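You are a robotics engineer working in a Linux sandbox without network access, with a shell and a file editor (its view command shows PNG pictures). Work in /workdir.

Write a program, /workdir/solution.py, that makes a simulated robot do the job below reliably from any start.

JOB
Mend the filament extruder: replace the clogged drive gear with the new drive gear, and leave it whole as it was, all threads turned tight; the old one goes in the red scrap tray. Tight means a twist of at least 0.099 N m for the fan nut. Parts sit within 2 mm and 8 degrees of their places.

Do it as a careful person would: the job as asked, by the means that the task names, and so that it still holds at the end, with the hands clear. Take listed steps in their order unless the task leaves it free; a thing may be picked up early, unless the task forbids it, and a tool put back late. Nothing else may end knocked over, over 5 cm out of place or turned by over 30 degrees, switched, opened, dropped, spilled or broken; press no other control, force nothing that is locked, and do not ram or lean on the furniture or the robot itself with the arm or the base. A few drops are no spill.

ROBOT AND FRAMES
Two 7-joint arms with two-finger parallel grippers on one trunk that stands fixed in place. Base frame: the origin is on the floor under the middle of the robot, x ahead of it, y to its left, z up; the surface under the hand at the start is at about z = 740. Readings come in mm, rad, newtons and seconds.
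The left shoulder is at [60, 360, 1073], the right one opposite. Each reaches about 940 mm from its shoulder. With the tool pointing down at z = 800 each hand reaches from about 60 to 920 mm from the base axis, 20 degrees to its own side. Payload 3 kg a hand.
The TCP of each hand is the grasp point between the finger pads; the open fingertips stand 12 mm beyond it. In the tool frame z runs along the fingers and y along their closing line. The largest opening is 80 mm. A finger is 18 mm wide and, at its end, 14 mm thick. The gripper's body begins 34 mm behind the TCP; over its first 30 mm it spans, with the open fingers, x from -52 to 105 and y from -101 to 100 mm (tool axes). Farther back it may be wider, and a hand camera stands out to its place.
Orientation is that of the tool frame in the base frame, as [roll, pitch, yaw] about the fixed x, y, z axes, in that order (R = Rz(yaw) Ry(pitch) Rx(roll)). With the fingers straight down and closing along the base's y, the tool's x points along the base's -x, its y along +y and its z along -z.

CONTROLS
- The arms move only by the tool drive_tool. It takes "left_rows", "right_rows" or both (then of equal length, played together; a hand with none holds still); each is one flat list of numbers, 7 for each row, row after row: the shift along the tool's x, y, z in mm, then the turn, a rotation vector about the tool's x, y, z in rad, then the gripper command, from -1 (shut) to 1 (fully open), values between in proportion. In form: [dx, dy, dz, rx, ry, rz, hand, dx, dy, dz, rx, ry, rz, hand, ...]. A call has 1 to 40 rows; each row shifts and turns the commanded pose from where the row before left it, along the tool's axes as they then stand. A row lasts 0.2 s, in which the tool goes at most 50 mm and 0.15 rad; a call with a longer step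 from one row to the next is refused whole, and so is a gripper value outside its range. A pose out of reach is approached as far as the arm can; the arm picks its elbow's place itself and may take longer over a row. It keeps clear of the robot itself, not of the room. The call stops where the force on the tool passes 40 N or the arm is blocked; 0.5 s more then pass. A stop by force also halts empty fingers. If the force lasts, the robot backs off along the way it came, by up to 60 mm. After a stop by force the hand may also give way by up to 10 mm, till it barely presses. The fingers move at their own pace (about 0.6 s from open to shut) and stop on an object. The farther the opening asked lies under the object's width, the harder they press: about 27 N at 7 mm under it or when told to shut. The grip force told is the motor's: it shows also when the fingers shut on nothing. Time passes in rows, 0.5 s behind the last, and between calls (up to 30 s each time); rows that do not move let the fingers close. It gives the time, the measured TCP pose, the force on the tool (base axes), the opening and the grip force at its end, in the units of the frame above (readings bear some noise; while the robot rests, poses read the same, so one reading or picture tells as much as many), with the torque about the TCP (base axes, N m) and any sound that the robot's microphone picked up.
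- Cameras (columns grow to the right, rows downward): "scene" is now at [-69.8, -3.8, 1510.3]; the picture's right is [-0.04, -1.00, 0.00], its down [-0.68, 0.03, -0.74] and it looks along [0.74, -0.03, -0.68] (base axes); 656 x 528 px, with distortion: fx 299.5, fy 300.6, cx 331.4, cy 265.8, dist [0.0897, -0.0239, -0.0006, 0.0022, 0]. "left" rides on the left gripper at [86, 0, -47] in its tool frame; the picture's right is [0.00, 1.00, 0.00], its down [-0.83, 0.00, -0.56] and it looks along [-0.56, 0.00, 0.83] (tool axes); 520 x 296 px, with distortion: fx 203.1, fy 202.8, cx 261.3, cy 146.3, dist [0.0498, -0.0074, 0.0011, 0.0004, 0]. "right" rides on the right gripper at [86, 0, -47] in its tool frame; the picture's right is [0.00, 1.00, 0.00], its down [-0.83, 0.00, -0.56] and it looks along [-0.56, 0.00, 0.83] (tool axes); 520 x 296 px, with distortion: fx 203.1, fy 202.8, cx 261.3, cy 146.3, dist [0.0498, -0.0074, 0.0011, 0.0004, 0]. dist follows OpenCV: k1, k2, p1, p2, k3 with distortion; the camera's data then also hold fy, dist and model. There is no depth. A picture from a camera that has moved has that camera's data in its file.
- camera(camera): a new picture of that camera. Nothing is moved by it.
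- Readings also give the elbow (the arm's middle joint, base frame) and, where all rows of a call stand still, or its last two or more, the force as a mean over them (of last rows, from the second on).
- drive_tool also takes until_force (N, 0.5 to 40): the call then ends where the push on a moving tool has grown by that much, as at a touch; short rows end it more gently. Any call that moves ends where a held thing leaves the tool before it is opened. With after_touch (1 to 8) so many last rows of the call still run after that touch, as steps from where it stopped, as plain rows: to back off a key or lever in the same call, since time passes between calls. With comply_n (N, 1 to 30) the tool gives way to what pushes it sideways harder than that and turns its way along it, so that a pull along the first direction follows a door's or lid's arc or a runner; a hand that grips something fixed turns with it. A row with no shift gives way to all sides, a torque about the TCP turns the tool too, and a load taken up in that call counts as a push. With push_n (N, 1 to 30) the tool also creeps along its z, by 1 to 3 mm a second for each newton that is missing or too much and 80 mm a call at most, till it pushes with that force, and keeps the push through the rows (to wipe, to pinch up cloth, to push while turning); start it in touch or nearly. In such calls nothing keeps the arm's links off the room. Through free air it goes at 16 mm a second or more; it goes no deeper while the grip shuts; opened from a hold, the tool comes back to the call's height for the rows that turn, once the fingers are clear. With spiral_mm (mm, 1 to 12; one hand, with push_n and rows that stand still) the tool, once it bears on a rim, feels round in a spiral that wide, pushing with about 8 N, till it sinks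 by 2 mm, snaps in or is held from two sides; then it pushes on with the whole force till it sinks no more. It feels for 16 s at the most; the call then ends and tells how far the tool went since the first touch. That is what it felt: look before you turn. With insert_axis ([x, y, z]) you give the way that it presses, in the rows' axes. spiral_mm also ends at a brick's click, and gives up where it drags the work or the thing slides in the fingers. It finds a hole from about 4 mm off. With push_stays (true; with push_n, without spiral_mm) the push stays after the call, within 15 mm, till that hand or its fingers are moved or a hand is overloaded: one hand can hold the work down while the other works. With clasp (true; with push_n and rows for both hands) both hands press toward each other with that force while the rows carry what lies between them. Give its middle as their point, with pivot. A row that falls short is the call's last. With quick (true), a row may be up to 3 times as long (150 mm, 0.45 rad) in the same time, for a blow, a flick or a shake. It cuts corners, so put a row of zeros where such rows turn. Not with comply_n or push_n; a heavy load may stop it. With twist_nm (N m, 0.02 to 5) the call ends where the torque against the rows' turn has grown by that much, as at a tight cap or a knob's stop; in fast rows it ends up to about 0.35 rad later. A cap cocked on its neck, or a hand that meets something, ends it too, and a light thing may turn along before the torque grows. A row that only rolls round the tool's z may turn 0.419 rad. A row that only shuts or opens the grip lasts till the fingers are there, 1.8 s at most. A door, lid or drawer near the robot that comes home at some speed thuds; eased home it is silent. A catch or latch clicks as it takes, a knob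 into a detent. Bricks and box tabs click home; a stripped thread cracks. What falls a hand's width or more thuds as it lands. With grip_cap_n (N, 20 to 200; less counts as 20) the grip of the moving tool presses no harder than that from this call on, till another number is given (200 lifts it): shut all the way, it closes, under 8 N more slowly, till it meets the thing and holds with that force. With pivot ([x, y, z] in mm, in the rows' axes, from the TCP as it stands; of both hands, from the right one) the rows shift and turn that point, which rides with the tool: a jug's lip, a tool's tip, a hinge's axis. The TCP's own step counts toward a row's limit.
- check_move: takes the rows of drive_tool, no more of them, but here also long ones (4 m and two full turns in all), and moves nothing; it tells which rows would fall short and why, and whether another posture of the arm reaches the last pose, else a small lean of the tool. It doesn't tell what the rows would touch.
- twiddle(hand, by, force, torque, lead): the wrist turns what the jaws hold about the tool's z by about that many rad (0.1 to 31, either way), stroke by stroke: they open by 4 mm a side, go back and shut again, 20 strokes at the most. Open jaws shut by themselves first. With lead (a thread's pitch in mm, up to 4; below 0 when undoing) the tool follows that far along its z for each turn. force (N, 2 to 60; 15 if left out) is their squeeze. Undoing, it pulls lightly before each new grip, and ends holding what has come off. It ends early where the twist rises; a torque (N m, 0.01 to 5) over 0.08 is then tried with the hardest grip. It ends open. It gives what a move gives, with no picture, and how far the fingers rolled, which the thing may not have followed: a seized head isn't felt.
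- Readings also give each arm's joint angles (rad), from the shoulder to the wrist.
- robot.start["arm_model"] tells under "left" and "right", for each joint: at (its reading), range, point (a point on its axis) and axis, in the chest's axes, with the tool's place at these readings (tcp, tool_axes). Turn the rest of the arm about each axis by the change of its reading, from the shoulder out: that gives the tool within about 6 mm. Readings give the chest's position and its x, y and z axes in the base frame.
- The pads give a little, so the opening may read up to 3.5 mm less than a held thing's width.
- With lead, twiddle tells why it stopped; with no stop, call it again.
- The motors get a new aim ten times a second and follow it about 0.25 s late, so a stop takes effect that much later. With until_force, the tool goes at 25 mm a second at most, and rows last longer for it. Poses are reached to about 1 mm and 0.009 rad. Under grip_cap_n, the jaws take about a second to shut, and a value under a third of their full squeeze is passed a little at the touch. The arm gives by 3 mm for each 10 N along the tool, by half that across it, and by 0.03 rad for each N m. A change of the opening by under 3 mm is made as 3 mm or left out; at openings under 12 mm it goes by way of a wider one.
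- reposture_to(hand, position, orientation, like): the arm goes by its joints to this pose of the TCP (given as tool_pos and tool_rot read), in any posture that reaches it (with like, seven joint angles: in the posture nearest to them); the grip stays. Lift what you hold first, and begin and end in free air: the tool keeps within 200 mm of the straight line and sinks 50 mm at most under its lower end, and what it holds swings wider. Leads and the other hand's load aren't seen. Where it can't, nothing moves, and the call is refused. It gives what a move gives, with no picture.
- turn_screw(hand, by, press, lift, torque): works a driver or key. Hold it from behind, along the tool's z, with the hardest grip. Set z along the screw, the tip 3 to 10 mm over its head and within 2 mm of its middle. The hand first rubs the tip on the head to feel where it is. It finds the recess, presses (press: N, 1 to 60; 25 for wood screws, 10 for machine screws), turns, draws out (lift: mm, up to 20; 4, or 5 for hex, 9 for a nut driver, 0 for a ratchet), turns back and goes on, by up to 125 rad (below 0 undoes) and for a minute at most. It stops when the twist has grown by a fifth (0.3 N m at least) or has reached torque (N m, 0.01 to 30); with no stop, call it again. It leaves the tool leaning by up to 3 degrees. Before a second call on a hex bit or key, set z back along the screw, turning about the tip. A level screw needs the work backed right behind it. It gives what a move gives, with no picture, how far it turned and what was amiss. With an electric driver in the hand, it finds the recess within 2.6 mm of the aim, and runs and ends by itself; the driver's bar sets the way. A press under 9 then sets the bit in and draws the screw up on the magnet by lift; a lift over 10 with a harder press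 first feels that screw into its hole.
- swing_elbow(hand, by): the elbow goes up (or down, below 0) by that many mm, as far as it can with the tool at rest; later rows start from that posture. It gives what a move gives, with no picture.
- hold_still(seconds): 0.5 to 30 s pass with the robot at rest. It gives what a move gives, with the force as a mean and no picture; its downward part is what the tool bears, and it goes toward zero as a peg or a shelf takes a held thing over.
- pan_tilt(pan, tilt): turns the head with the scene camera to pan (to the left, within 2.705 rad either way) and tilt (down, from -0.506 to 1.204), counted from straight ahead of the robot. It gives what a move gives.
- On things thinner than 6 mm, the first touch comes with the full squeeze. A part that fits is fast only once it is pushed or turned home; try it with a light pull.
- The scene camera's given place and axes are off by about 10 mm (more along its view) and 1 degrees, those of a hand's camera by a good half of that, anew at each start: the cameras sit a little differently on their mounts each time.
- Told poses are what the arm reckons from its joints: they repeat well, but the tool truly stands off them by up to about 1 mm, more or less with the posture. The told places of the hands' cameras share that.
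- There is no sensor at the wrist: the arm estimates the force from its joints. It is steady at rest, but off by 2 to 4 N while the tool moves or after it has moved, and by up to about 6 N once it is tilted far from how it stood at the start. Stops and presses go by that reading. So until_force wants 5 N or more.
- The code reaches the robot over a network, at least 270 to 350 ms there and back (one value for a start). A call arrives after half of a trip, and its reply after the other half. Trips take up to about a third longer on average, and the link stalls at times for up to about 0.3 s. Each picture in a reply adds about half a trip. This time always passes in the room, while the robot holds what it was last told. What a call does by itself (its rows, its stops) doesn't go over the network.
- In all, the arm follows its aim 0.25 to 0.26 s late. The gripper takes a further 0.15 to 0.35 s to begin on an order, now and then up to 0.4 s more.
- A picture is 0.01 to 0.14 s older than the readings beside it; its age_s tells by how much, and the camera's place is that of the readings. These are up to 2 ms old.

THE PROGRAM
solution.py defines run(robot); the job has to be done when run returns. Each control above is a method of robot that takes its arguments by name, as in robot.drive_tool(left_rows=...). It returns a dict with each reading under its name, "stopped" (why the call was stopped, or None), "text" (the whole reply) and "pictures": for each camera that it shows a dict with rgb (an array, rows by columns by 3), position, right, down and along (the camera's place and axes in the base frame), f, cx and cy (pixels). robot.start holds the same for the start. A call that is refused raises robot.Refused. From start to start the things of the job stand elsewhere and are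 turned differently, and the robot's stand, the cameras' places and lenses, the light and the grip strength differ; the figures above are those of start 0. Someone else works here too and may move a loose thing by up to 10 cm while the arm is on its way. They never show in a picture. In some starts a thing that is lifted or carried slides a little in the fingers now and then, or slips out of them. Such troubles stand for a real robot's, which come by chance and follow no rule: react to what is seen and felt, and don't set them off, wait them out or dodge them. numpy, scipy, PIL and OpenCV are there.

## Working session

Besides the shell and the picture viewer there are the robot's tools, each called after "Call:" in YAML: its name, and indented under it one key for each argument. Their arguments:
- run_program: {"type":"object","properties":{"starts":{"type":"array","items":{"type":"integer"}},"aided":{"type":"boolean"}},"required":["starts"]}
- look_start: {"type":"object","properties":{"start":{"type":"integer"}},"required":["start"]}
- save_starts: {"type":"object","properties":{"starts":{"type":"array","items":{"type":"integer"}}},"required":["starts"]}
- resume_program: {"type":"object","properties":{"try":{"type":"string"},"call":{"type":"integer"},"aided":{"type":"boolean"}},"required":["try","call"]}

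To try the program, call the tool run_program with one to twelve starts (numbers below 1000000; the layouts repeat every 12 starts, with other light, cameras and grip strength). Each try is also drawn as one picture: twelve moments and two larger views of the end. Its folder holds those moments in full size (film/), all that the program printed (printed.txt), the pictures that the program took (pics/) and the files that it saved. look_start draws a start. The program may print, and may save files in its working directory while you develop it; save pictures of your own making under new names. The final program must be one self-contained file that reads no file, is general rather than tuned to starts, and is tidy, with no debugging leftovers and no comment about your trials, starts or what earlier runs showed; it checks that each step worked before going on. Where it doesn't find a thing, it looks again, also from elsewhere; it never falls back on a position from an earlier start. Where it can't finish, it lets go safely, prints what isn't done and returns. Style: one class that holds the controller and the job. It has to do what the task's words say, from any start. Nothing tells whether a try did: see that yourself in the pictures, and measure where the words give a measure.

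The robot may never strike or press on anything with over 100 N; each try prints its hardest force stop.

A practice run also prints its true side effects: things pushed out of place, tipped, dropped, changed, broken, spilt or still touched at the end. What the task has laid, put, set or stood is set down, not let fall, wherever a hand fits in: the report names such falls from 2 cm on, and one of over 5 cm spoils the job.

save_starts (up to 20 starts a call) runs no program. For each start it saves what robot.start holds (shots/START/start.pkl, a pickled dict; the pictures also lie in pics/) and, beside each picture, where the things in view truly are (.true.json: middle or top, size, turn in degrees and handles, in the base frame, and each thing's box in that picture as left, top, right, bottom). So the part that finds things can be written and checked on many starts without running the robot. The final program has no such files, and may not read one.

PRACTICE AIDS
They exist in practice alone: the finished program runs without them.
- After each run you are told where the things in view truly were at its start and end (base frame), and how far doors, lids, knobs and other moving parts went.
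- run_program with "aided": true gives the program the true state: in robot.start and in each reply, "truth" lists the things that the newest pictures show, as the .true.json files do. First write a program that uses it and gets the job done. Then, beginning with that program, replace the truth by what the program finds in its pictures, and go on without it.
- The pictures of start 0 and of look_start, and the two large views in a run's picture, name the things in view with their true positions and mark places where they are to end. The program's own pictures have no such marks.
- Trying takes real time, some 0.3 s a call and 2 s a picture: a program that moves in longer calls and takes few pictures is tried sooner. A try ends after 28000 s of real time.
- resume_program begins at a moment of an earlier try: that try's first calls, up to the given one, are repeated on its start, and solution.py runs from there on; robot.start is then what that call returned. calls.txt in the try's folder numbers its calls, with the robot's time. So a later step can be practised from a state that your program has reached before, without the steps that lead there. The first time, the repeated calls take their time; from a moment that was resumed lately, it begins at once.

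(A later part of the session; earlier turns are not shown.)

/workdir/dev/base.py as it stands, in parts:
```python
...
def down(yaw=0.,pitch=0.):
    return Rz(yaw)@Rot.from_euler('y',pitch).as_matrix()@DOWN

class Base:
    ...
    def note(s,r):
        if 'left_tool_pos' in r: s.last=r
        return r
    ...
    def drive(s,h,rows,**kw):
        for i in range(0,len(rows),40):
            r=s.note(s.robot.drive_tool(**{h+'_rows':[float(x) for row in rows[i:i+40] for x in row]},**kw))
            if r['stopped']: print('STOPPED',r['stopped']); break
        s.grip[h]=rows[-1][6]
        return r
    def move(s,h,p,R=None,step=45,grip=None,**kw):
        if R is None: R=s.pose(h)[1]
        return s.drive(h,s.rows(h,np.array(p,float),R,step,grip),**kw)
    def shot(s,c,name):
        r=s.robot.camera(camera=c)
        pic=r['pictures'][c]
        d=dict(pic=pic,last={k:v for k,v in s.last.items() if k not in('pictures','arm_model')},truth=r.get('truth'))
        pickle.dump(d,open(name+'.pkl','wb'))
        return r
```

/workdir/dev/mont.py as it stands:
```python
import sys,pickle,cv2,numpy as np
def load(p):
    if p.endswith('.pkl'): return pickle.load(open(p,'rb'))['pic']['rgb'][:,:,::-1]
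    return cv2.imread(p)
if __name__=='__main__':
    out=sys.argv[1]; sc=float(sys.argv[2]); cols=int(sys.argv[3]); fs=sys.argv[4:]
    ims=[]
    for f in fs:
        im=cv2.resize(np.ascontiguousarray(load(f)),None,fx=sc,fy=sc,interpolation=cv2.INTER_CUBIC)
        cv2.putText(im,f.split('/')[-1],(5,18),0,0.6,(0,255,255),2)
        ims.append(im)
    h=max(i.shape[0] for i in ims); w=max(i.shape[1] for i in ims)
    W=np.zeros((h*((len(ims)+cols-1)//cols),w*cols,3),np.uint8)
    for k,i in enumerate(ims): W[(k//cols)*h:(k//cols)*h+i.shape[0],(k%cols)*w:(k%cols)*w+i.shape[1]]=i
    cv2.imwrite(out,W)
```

View /workdir/pics/m1.png

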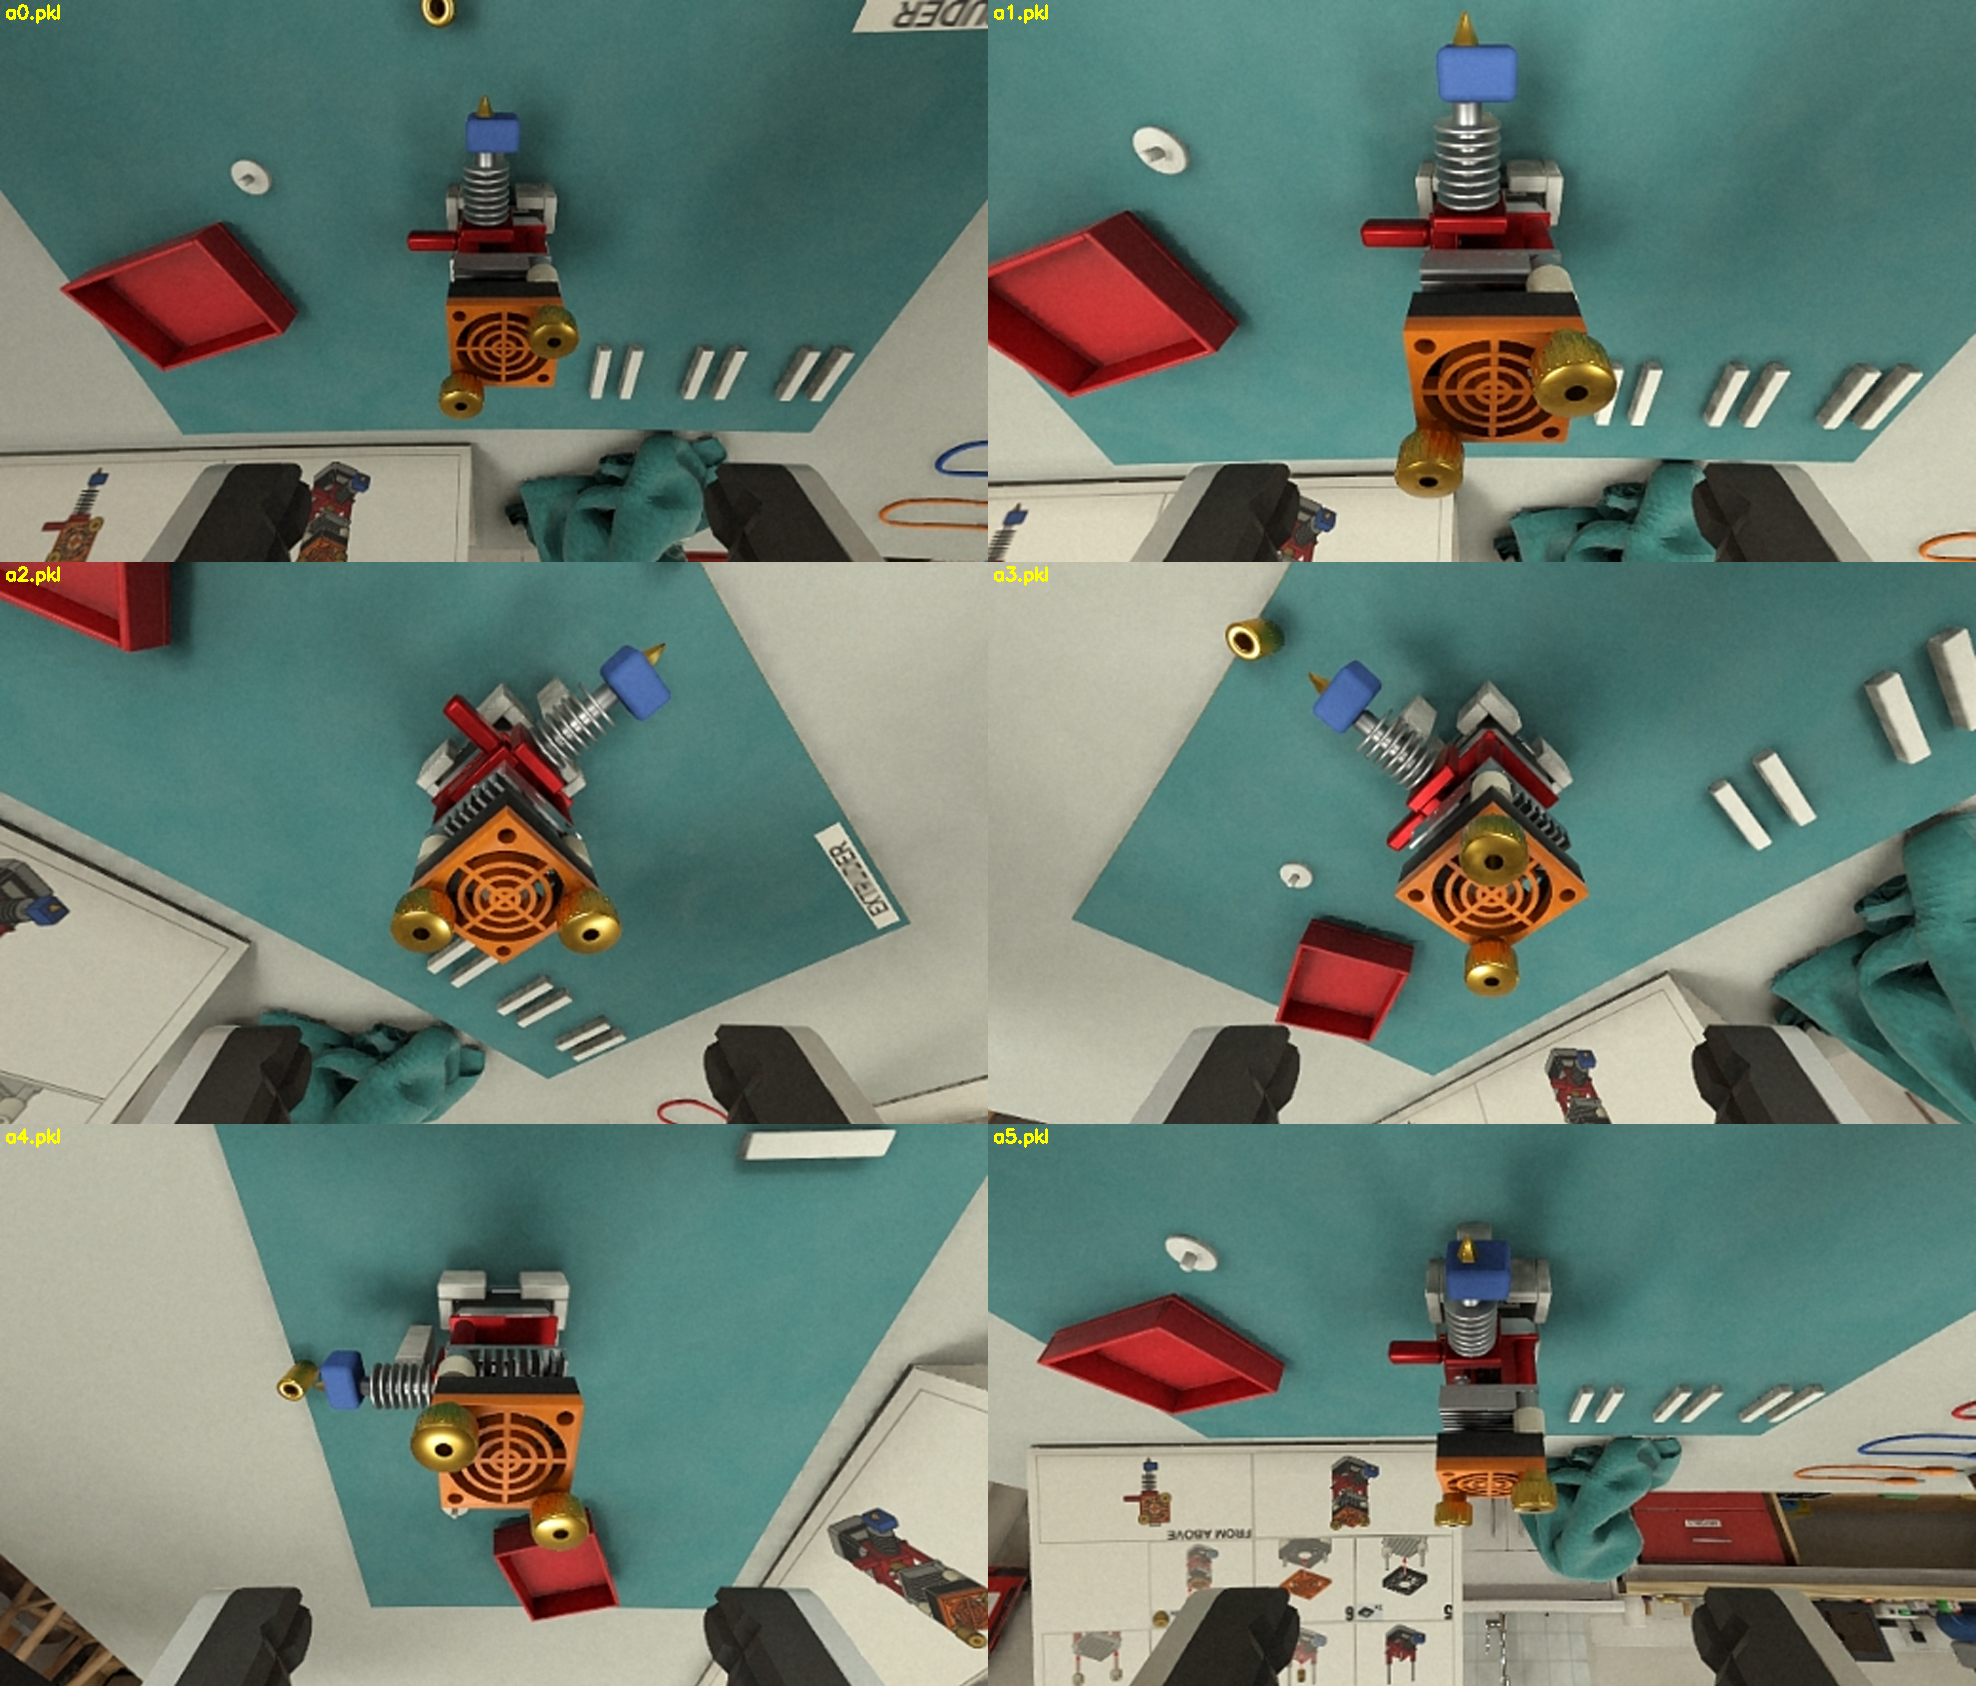

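View /workdir/pics/m2.png

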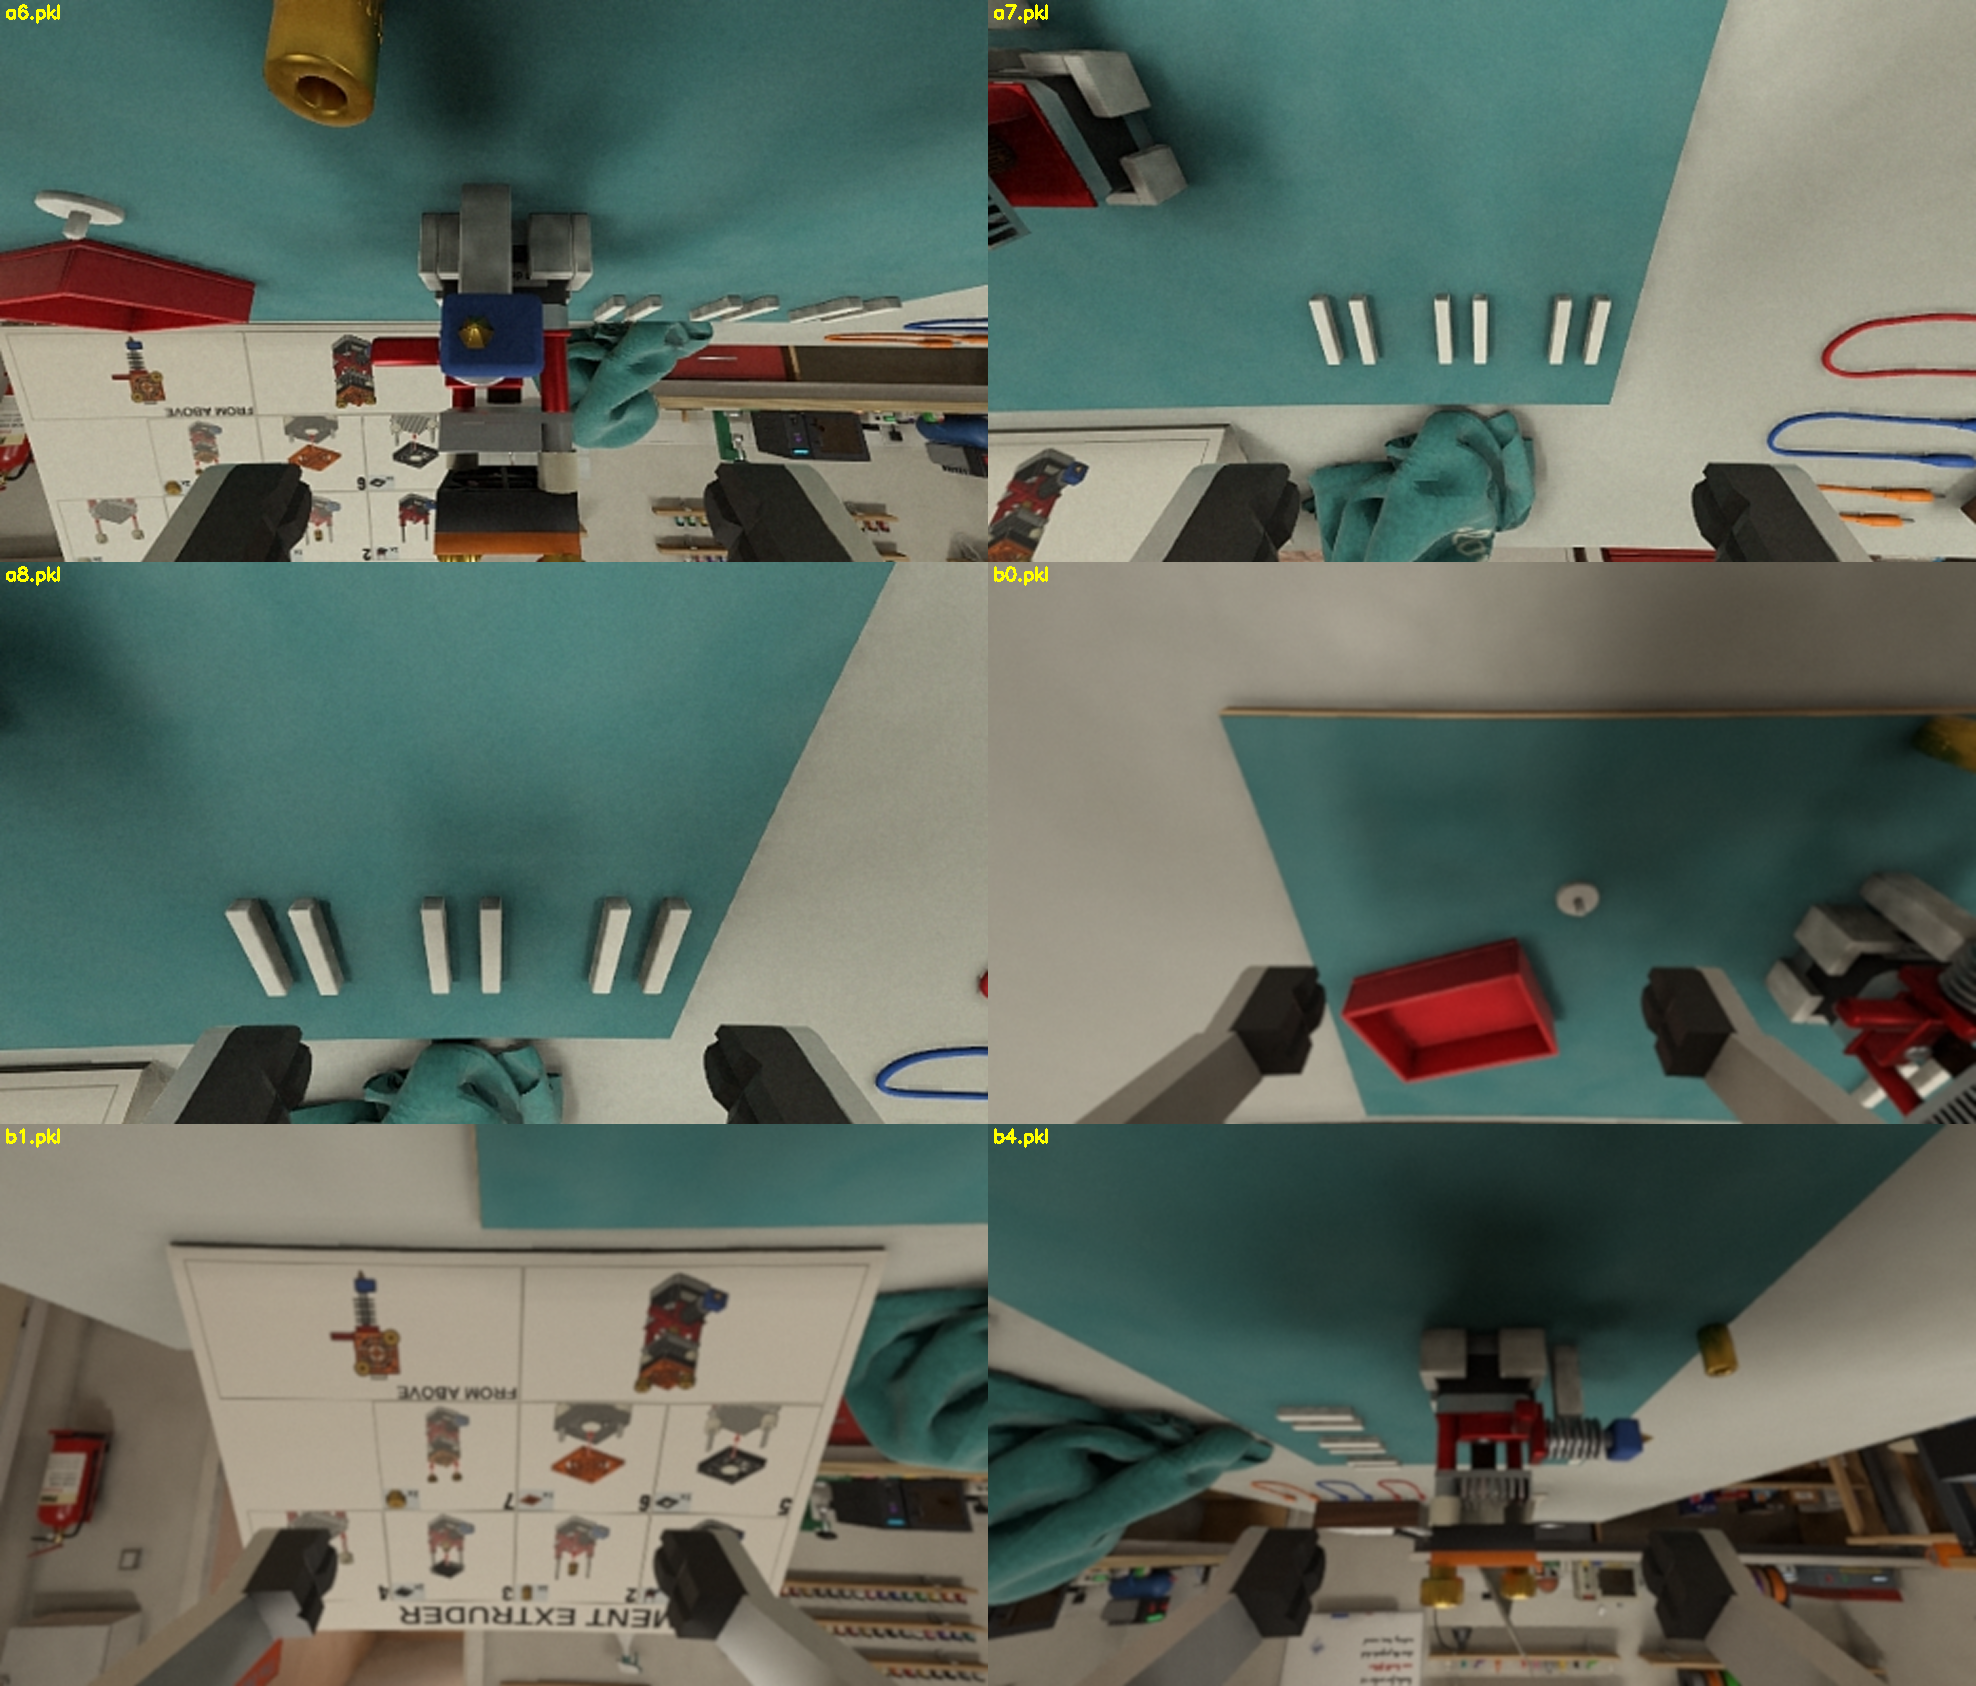

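```bash
cd /workdir; python3 - <<'E'
import pickle,cv2,numpy as np
R='runs/002_start0/'
ims=[cv2.resize(np.ascontiguousarray(pickle.load(open(R+n+'.pkl','rb'))['pic']['rgb'][::-1,::-1,::-1]),None,fx=2.5,fy=2.5,interpolation=cv2.INTER_CUBIC) for n in('b2','b3')]
cv2.imwrite('pics/m3.png',np.vstack(ims))
d=pickle.load(open(R+'a1.pkl','rb')); print({k:v for k,v in d['pic'].items() if k!='rgb'}); print(d['last']['text']); print(d['truth'])
E
```

```text
{'position': array([679.7, 129.6, 926.7]), 'right': array([ 0.0017,  1.    , -0.    ]), 'down': array([ 0.828 , -0.0013,  0.5606]), 'along': array([ 0.5606, -0.0009, -0.828 ]), 'f': 203.1, 'cx': 261.3, 'cy': 146.3, 'fy': 202.8, 'dist': array([ 0.0498, -0.0074,  0.0011,  0.0004,  0.    ]), 'model': 'radial', 'age_s': 0.074}
time: 5.8
left_tool_pos: [764.9, 129.9, 880.5]
left_tool_rot: [-3.142, 0.0, 3.14]
left_contact_force: [-0.8, -1.0, 1.2]
left_torque: [-0.02, -0.11, -0.11]
left_finger_gap: 80.0
left_grip_force: 0.1
left_joint angles: [0.218, 0.824, 0.134, 1.33, -0.117, 0.997, 0.374]
left_elbow: [338.0, 287.0, 1228.1]
right_tool_pos: [499.4, -300.0, 1099.7]
right_tool_rot: [-3.142, 0.0, -3.14]
right_contact_force: [1.1, -0.1, 1.8]
right_torque: [0.13, 0.25, -0.04]
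right_finger_gap: 80.0
right_grip_force: 0.0
right_joint angles: [0.209, -0.337, -0.068, 2.354, -0.024, 1.124, 0.155]
right_elbow: [34.9, -371.1, 1398.0]
left joints allow a turn about the tool's z of: [4.363, -1.92]
chest position: [-0.4, 0.2, 1073.0]
chest axes: [[1.0, 0.0, 0.0003], [0.0, 1.0, 0.0], [-0.0003, 0.0, 1.0]]
head pan, tilt: [-0.042, 0.742]
[{'name': 'new drive gear', 'centre': [662.0, 105.0, 758.0], 'size': [12.0, 12.0, 21.0], 'yaw': -27.0, 'tilt': 0, 'foot_top_z': [748.0, 769.0]}, {'name': 'heat sink', 'centre': [765.0, 130.0, 816.0], 'size': [40.0, 40.0, 11.0], 'yaw': -90.0, 'tilt': 0, 'foot_top_z': [811.0, 822.0]}, {'name': 'nylon spacer', 'centre': [749.0, 145.0, 827.0], 'size': [12.0, 12.0, 10.0], 'yaw': -90.0, 'tilt': 0, 'foot_top_z': [822.0, 832.0]}, {'name': 'cooling fan', 'centre': [765.0, 130.0, 837.0], 'size': [40.0, 40.0, 10.0], 'yaw': -90.0, 'tilt': 0, 'foot_top_z': [832.0, 842.0]}, {'name': 'fan guard', 'centre': [765.0, 130.0, 844.0], 'size': [40.0, 40.0, 5.0], 'yaw': -90.0, 'tilt': 0, 'foot_top_z': [842.0, 847.0]}, {'name': 'fan nut', 'centre': [780.0, 114.0, 853.0], 'size': [16.0, 16.0, 13.0], 'yaw': -90.0, 'tilt': 0, 'foot_top_z': [847.0, 860.0]}, {'name': 'fan nut', 'centre': [749.0, 145.0, 853.0], 'size': [16.0, 16.0, 13.0], 'yaw': -90.0, 'tilt': 0, 'foot_top_z': [847.0, 860.0]}, {'name': 'red scrap tray', 'top': [809.0, -56.0, 752.0], 'size': [82.0, 62.0], 'yaw': 110.0}, {'name': 'extruder motor', 'centre': [740.0, 119.0, 801.0], 'size': [64.0, 104.0, 106.0], 'yaw': -90.0, 'tilt': 0, 'foot_top_z': [748.0, 854.0]}, {'name': 'teal kit board', 'centre': [805.0, 130.0, 762.0], 'size': [520.0, 300.0, 44.0], 'yaw': -90.0, 'tilt': 0, 'foot_top_z': [740.0, 784.0]}, {'name': 'scrap tray', 'centre': [809.0, -56.0, 759.0], 'size': [90.0, 70.0, 22.0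], 'yaw': 110.0, 'tilt': 0, 'foot_top_z': [748.0, 770.0]}, {'name': 'band t-shirt', 'centre': [1076.0, 250.0, 775.0], 'corners': [[1178.0, 187.0, 747.0], [1114.0, 335.0, 750.0], [967.0, 318.0, 744.0], [1048.0, 150.0, 746.0]], 'top_z': 867.0, 'own_corners': [[995.0, 255.0, 742.0], [1071.0, 273.0, 741.0], [1092.0, 152.0, 741.0], [1015.0, 323.0, 743.0]], 'lies_open': 0.17, 'neck': [1168.0, 198.0, 742.0]}, {'name': 'extruder leaflet', 'centre': [1077.0, -104.0, 873.0], 'size': [420.0, 193.0, 265.0], 'yaw': -90.0, 'tilt': 0, 'foot_top_z': [740.0, 1005.0]}]
```

View /workdir/pics/m3.png

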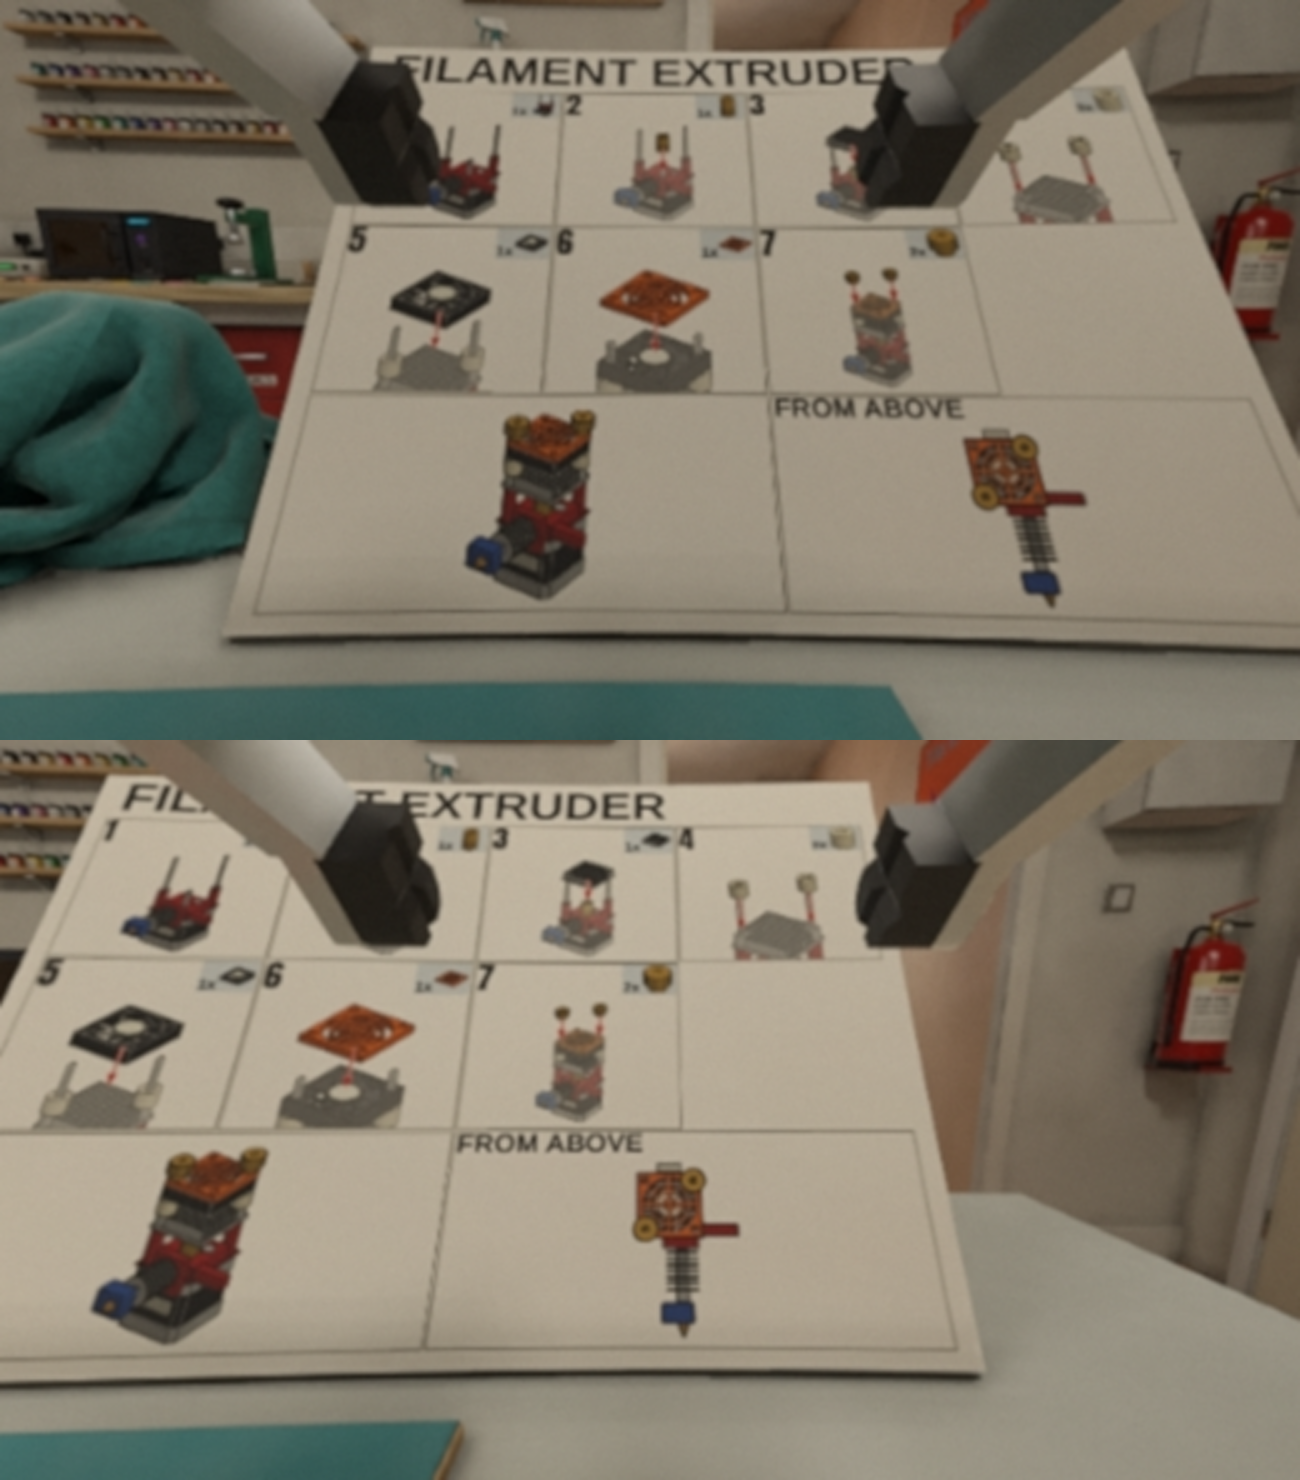

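View /workdir/runs/002_start0/film.png

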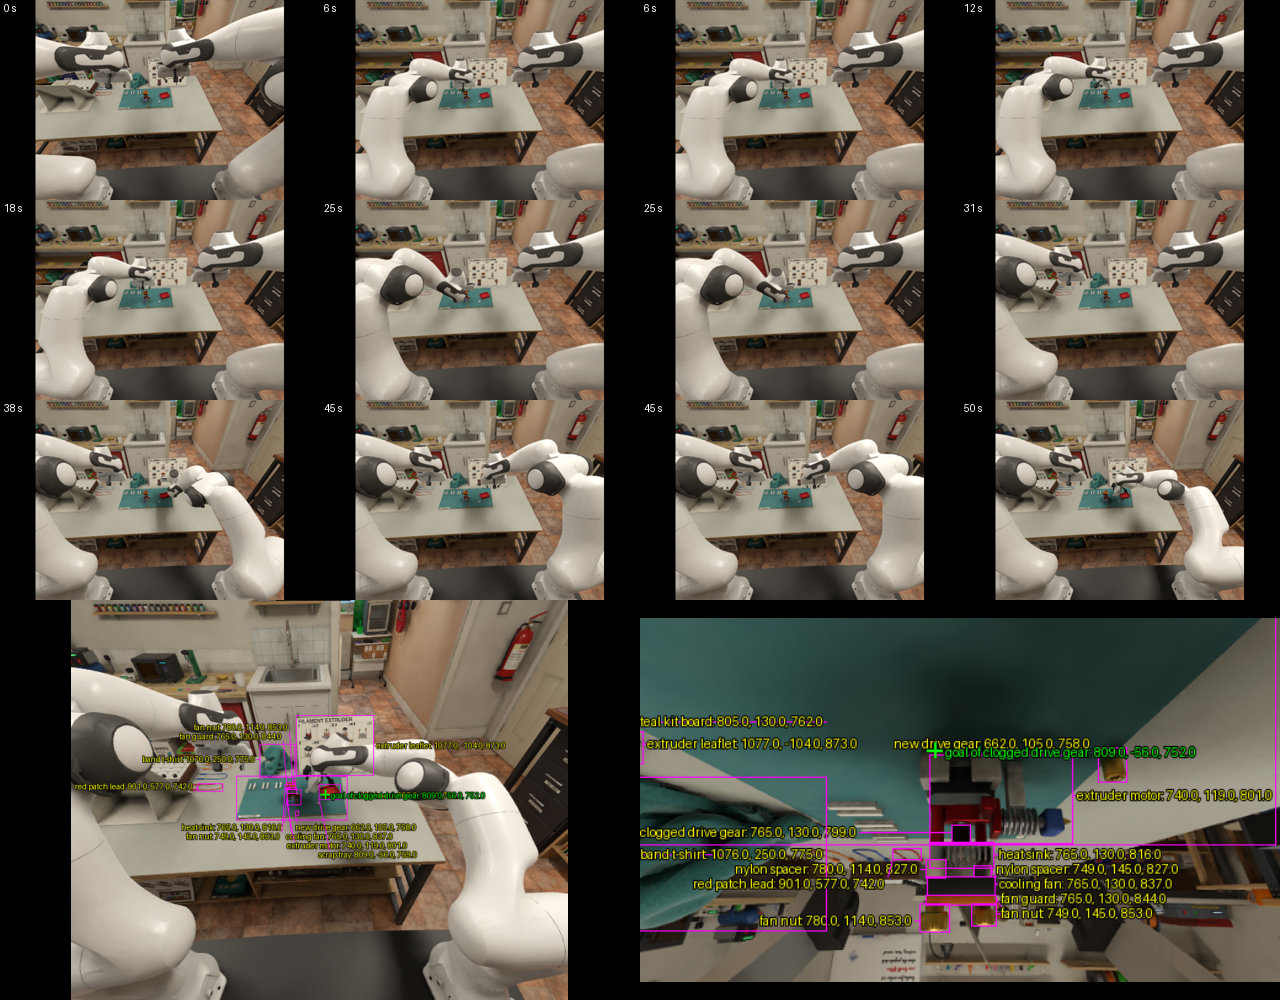

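```bash
cd /workdir; cat >> dev/base.py <<'E'
    def say(s,tag,h='left',r=None):
        r=r or s.last
        print(tag,'t',r['time'],'p',r[h+'_tool_pos'],'r',r[h+'_tool_rot'],'F',r[h+'_contact_force'],'T',r[h+'_torque'],'gap',r[h+'_finger_gap'],'gf',r[h+'_grip_force'],'stop',r['stopped'])
        known=('time','left_','right_','chest','head','left joints','right joints')
        for l in r['text'].split('\n'):
            if not l.startswith(known): print('   >>',l)
    def tr(s,r,*names):
        for t in r.get('truth') or []:
            if any(n in t['name'] for n in names): print('   T',t['name'],t.get('centre'),t.get('yaw'),t.get('tilt'),t.get('foot_top_z'))
    def hand(s,h,w,n=1,**kw):
        return s.drive(h,[[0]*6+[w/40-1]]*n,**kw)
E
cat > dev/exp2.py <<'E'
def run(robot):
    b=Base(robot)
    C=np.array([764.8,129.8,0.])
    A=C+[-15.5,15.5,0]; B=C+[15.5,-15.5,0]
    Z=lambda z:np.array([0,0,z])
    b.move('right',[700,-150,950],down())
    b.move('right',[745,20,880],down(np.pi/2,-0.6))
    b.move('left',A+Z(920),down(0),grip=30/40-1); b.say('above')
    b.move('left',A+Z(861.5),down(0),step=15); b.say('at')
    b.move('left',A+Z(861.5),down(0),step=15); b.say('at')
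    b.shot('right','s0'); b.shot('left','l0')
    r=b.note(robot.twiddle(hand='left',by=-6.28,force=20,lead=-0.8)); print(r['text']); b.say('tw')
    r=b.shot('right','s1'); b.tr(r,'nut')
    for i in range(4):
        r=b.note(robot.twiddle(hand='left',by=-12.56,force=20,lead=-0.8)); b.say('tw')
        r=b.shot('right','s%d'%(i+2)); b.tr(r,'nut')
        if r and b.last['left_finger_gap']<18: break
    b.shot('left','l1')
E
cat dev/base.py dev/exp2.py > solution.py
```

```text
(no output)
```

Call:
run_program:
  starts: [0]
  aided: true

```text
start 0: the program ran to its end; ended at 199 s after 16 calls; force stops 0; side effects: ext nut2 is still touched; picture: runs/003_start0/film.png
truly, at the start (base frame, mm): new drive gear middle [662.0, 105.0, 758.0], turned -27.0 degrees; heat sink middle [765.0, 130.0, 816.0], turned -90.0 degrees; cooling fan middle [765.0, 130.0, 837.0], turned -90.0 degrees; fan guard middle [765.0, 130.0, 844.0], turned -90.0 degrees; fan nut middle [780.0, 114.0, 853.0], turned -90.0 degrees; fan nut middle [749.0, 145.0, 853.0], turned -90.0 degrees; red scrap tray top [809.0, -56.0, 752.0], turned 110.0 degrees; scrap tray middle [809.0, -56.0, 759.0], turned 110.0 degrees
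truly, at the end (base frame, mm): new drive gear middle [662.0, 105.0, 758.0], turned -27.0 degrees; heat sink middle [765.0, 130.0, 816.0], turned -90.0 degrees; nylon spacer middle [780.0, 115.0, 827.0], turned -90.0 degrees; nylon spacer middle [749.0, 146.0, 827.0], turned -90.0 degrees; cooling fan middle [765.0, 130.0, 837.0], turned -90.0 degrees; fan guard middle [765.0, 130.0, 844.0], turned -90.0 degrees; fan nut middle [780.0, 115.0, 853.0], turned -90.0 degrees; fan nut middle [749.0, 146.0, 862.0], turned -22.0 degrees; clogged drive gear middle [765.0, 130.0, 798.0], turned -90.0 degrees; red scrap tray top [809.0, -56.0, 752.0], turned 110.0 degrees; extruder motor middle [740.0, 119.0, 801.0], turned -90.0 degrees; teal kit board middle [805.0, 130.0, 762.0], turned -90.0 degrees; scrap tray middle [809.0, -56.0, 759.0], turned 110.0 degrees; extruder leaflet middle [1077.0, -104.0, 873.0], turned -90.0 degrees; band t-shirt middle [1076.0, 250.0, 775.0], its own corners (two of the hem, then the upper outer ends) [[995.0, 255.0, 742.0], [1071.0, 273.0, 741.0], [1092.0, 152.0, 741.0], [1015.0, 323.0, 743.0]], the middle of its top edge [1168.0, 198.0, 742.0], 17% lying open
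above t 7.6 p [748.5, 145.1, 920.8] r [3.14, -0.005, -3.14] F [-1.3, -0.6, 0.5] T [0.0, -0.12, 0.11] gap 29.6 gf 0.1 stop None
at t 9.2 p [750.3, 145.4, 861.4] r [3.14, 0.003, -3.14] F [-0.1, 0.5, 1.6] T [-0.19, -0.16, 0.11] gap 29.6 gf 0.1 stop None
at t 10.2 p [749.3, 145.7, 861.5] r [3.14, 0.005, -3.14] F [0.4, 0.5, 1.9] T [0.02, 0.02, 0.15] gap 29.6 gf 0.0 stop None
time: 44.7
left_tool_pos: [750.3, 145.6, 862.1]
left_tool_rot: [-3.14, 0.0, -3.14]
left_contact_force: [0.4, -0.1, 0.1]
left_mean force: [0.41, -0.11, 0.11]
left_torque: [-0.15, -0.11, 0.01]
left_finger_gap: 25.2
left_grip_force: 0.1
left_joint angles: [0.236, 0.782, 0.082, 1.452, -0.072, 0.911, 0.34]
left_elbow: [332.0, 288.1, 1239.0]
right_tool_pos: [746.2, 19.6, 880.6]
right_tool_rot: [-3.136, 0.6, -1.571]
right_contact_force: [0.3, 1.1, -2.4]
right_mean force: [0.3, 1.14, -2.43]
right_torque: [0.09, 0.19, 0.21]
right_finger_gap: 80.0
right_grip_force: 0.0
right_joint angles: [-0.047, 1.0, 0.661, 1.363, 0.042, 0.691, -1.302]
right_elbow: [362.9, -323.0, 1189.2]
chest position: [-0.1, 0.2, 1073.0]
chest axes: [[1.0, 0.0, 0.0], [0.0, 1.0, 0.0], [0.0, 0.0, 1.0]]
head pan, tilt: [-0.042, 0.742]
fingers rolled: -6.283
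strokes: 4
tw t 44.7 p [750.3, 145.6, 862.1] r [-3.14, 0.0, -3.14] F [0.4, -0.1, 0.1] T [-0.15, -0.11, 0.01] gap 25.2 gf 0.1 stop None
   >> fingers rolled: -6.283
   >> strokes: 4
   T fan nut [780.0, 115.0, 853.0] -90.0 0 [847.0, 860.0]
   T fan nut [750.0, 146.0, 854.0] -123.0 0 [847.0, 860.0]
tw t 105.0 p [749.1, 145.6, 863.2] r [-3.129, 0.002, 3.14] F [0.6, 0.3, 1.6] T [0.06, -0.02, -0.01] gap 25.2 gf 0.0 stop None
   >> fingers rolled: -12.566
   >> strokes: 6
   T fan nut [780.0, 115.0, 853.0] -90.0 0 [847.0, 860.0]
   T fan nut [749.0, 146.0, 855.0] -123.0 0 [849.0, 862.0]
tw t 165.5 p [749.1, 145.5, 864.6] r [-3.124, 0.007, 3.138] F [-0.6, -0.4, 1.3] T [-0.07, -0.11, 0.17] gap 25.2 gf 0.0 stop None
   >> fingers rolled: -12.566
   >> strokes: 6
   T fan nut [780.0, 115.0, 853.0] -90.0 0 [847.0, 860.0]
   T fan nut [749.0, 146.0, 857.0] -123.0 0 [850.0, 863.0]
tw t 198.1 p [749.4, 145.9, 870.3] r [-3.136, -0.017, -1.398] F [-0.8, 0.4, -1.6] T [-0.03, -0.08, 0.18] gap 15.2 gf 18.0 stop it has come off its thread and is still held
   >> fingers rolled: -8.029
   >> strokes: 4
   >> stopped: it has come off its thread and is still held
   T fan nut [780.0, 115.0, 853.0] -90.0 0 [847.0, 860.0]
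   T fan nut [749.0, 146.0, 862.0] -22.0 1 [856.0, 869.0]
```

```bash
cd /workdir; R=$(ls -d runs/* | tail -1); cat $R/printed.txt; python3 dev/mont.py pics/m1.png 1.5 2 $R/l?.pkl $R/s?.pkl
```

```text
above t 7.6 p [748.5, 145.1, 920.8] r [3.14, -0.005, -3.14] F [-1.3, -0.6, 0.5] T [0.0, -0.12, 0.11] gap 29.6 gf 0.1 stop None
at t 9.2 p [750.3, 145.4, 861.4] r [3.14, 0.003, -3.14] F [-0.1, 0.5, 1.6] T [-0.19, -0.16, 0.11] gap 29.6 gf 0.1 stop None
at t 10.2 p [749.3, 145.7, 861.5] r [3.14, 0.005, -3.14] F [0.4, 0.5, 1.9] T [0.02, 0.02, 0.15] gap 29.6 gf 0.0 stop None
time: 44.7
left_tool_pos: [750.3, 145.6, 862.1]
left_tool_rot: [-3.14, 0.0, -3.14]
left_contact_force: [0.4, -0.1, 0.1]
left_mean force: [0.41, -0.11, 0.11]
left_torque: [-0.15, -0.11, 0.01]
left_finger_gap: 25.2
left_grip_force: 0.1
left_joint angles: [0.236, 0.782, 0.082, 1.452, -0.072, 0.911, 0.34]
left_elbow: [332.0, 288.1, 1239.0]
right_tool_pos: [746.2, 19.6, 880.6]
right_tool_rot: [-3.136, 0.6, -1.571]
right_contact_force: [0.3, 1.1, -2.4]
right_mean force: [0.3, 1.14, -2.43]
right_torque: [0.09, 0.19, 0.21]
right_finger_gap: 80.0
right_grip_force: 0.0
right_joint angles: [-0.047, 1.0, 0.661, 1.363, 0.042, 0.691, -1.302]
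right_elbow: [362.9, -323.0, 1189.2]
chest position: [-0.1, 0.2, 1073.0]
chest axes: [[1.0, 0.0, 0.0], [0.0, 1.0, 0.0], [0.0, 0.0, 1.0]]
head pan, tilt: [-0.042, 0.742]
fingers rolled: -6.283
strokes: 4
tw t 44.7 p [750.3, 145.6, 862.1] r [-3.14, 0.0, -3.14] F [0.4, -0.1, 0.1] T [-0.15, -0.11, 0.01] gap 25.2 gf 0.1 stop None
   >> fingers rolled: -6.283
   >> strokes: 4
   T fan nut [780.0, 115.0, 853.0] -90.0 0 [847.0, 860.0]
   T fan nut [750.0, 146.0, 854.0] -123.0 0 [847.0, 860.0]
tw t 105.0 p [749.1, 145.6, 863.2] r [-3.129, 0.002, 3.14] F [0.6, 0.3, 1.6] T [0.06, -0.02, -0.01] gap 25.2 gf 0.0 stop None
   >> fingers rolled: -12.566
   >> strokes: 6
   T fan nut [780.0, 115.0, 853.0] -90.0 0 [847.0, 860.0]
   T fan nut [749.0, 146.0, 855.0] -123.0 0 [849.0, 862.0]
tw t 165.5 p [749.1, 145.5, 864.6] r [-3.124, 0.007, 3.138] F [-0.6, -0.4, 1.3] T [-0.07, -0.11, 0.17] gap 25.2 gf 0.0 stop None
   >> fingers rolled: -12.566
   >> strokes: 6
   T fan nut [780.0, 115.0, 853.0] -90.0 0 [847.0, 860.0]
   T fan nut [749.0, 146.0, 857.0] -123.0 0 [850.0, 863.0]
tw t 198.1 p [749.4, 145.9, 870.3] r [-3.136, -0.017, -1.398] F [-0.8, 0.4, -1.6] T [-0.03, -0.08, 0.18] gap 15.2 gf 18.0 stop it has come off its thread and is still held
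   >> fingers rolled: -8.029
   >> strokes: 4
   >> stopped: it has come off its thread and is still held
   T fan nut [780.0, 115.0, 853.0] -90.0 0 [847.0, 860.0]
   T fan nut [749.0, 146.0, 862.0] -22.0 1 [856.0, 869.0]
```

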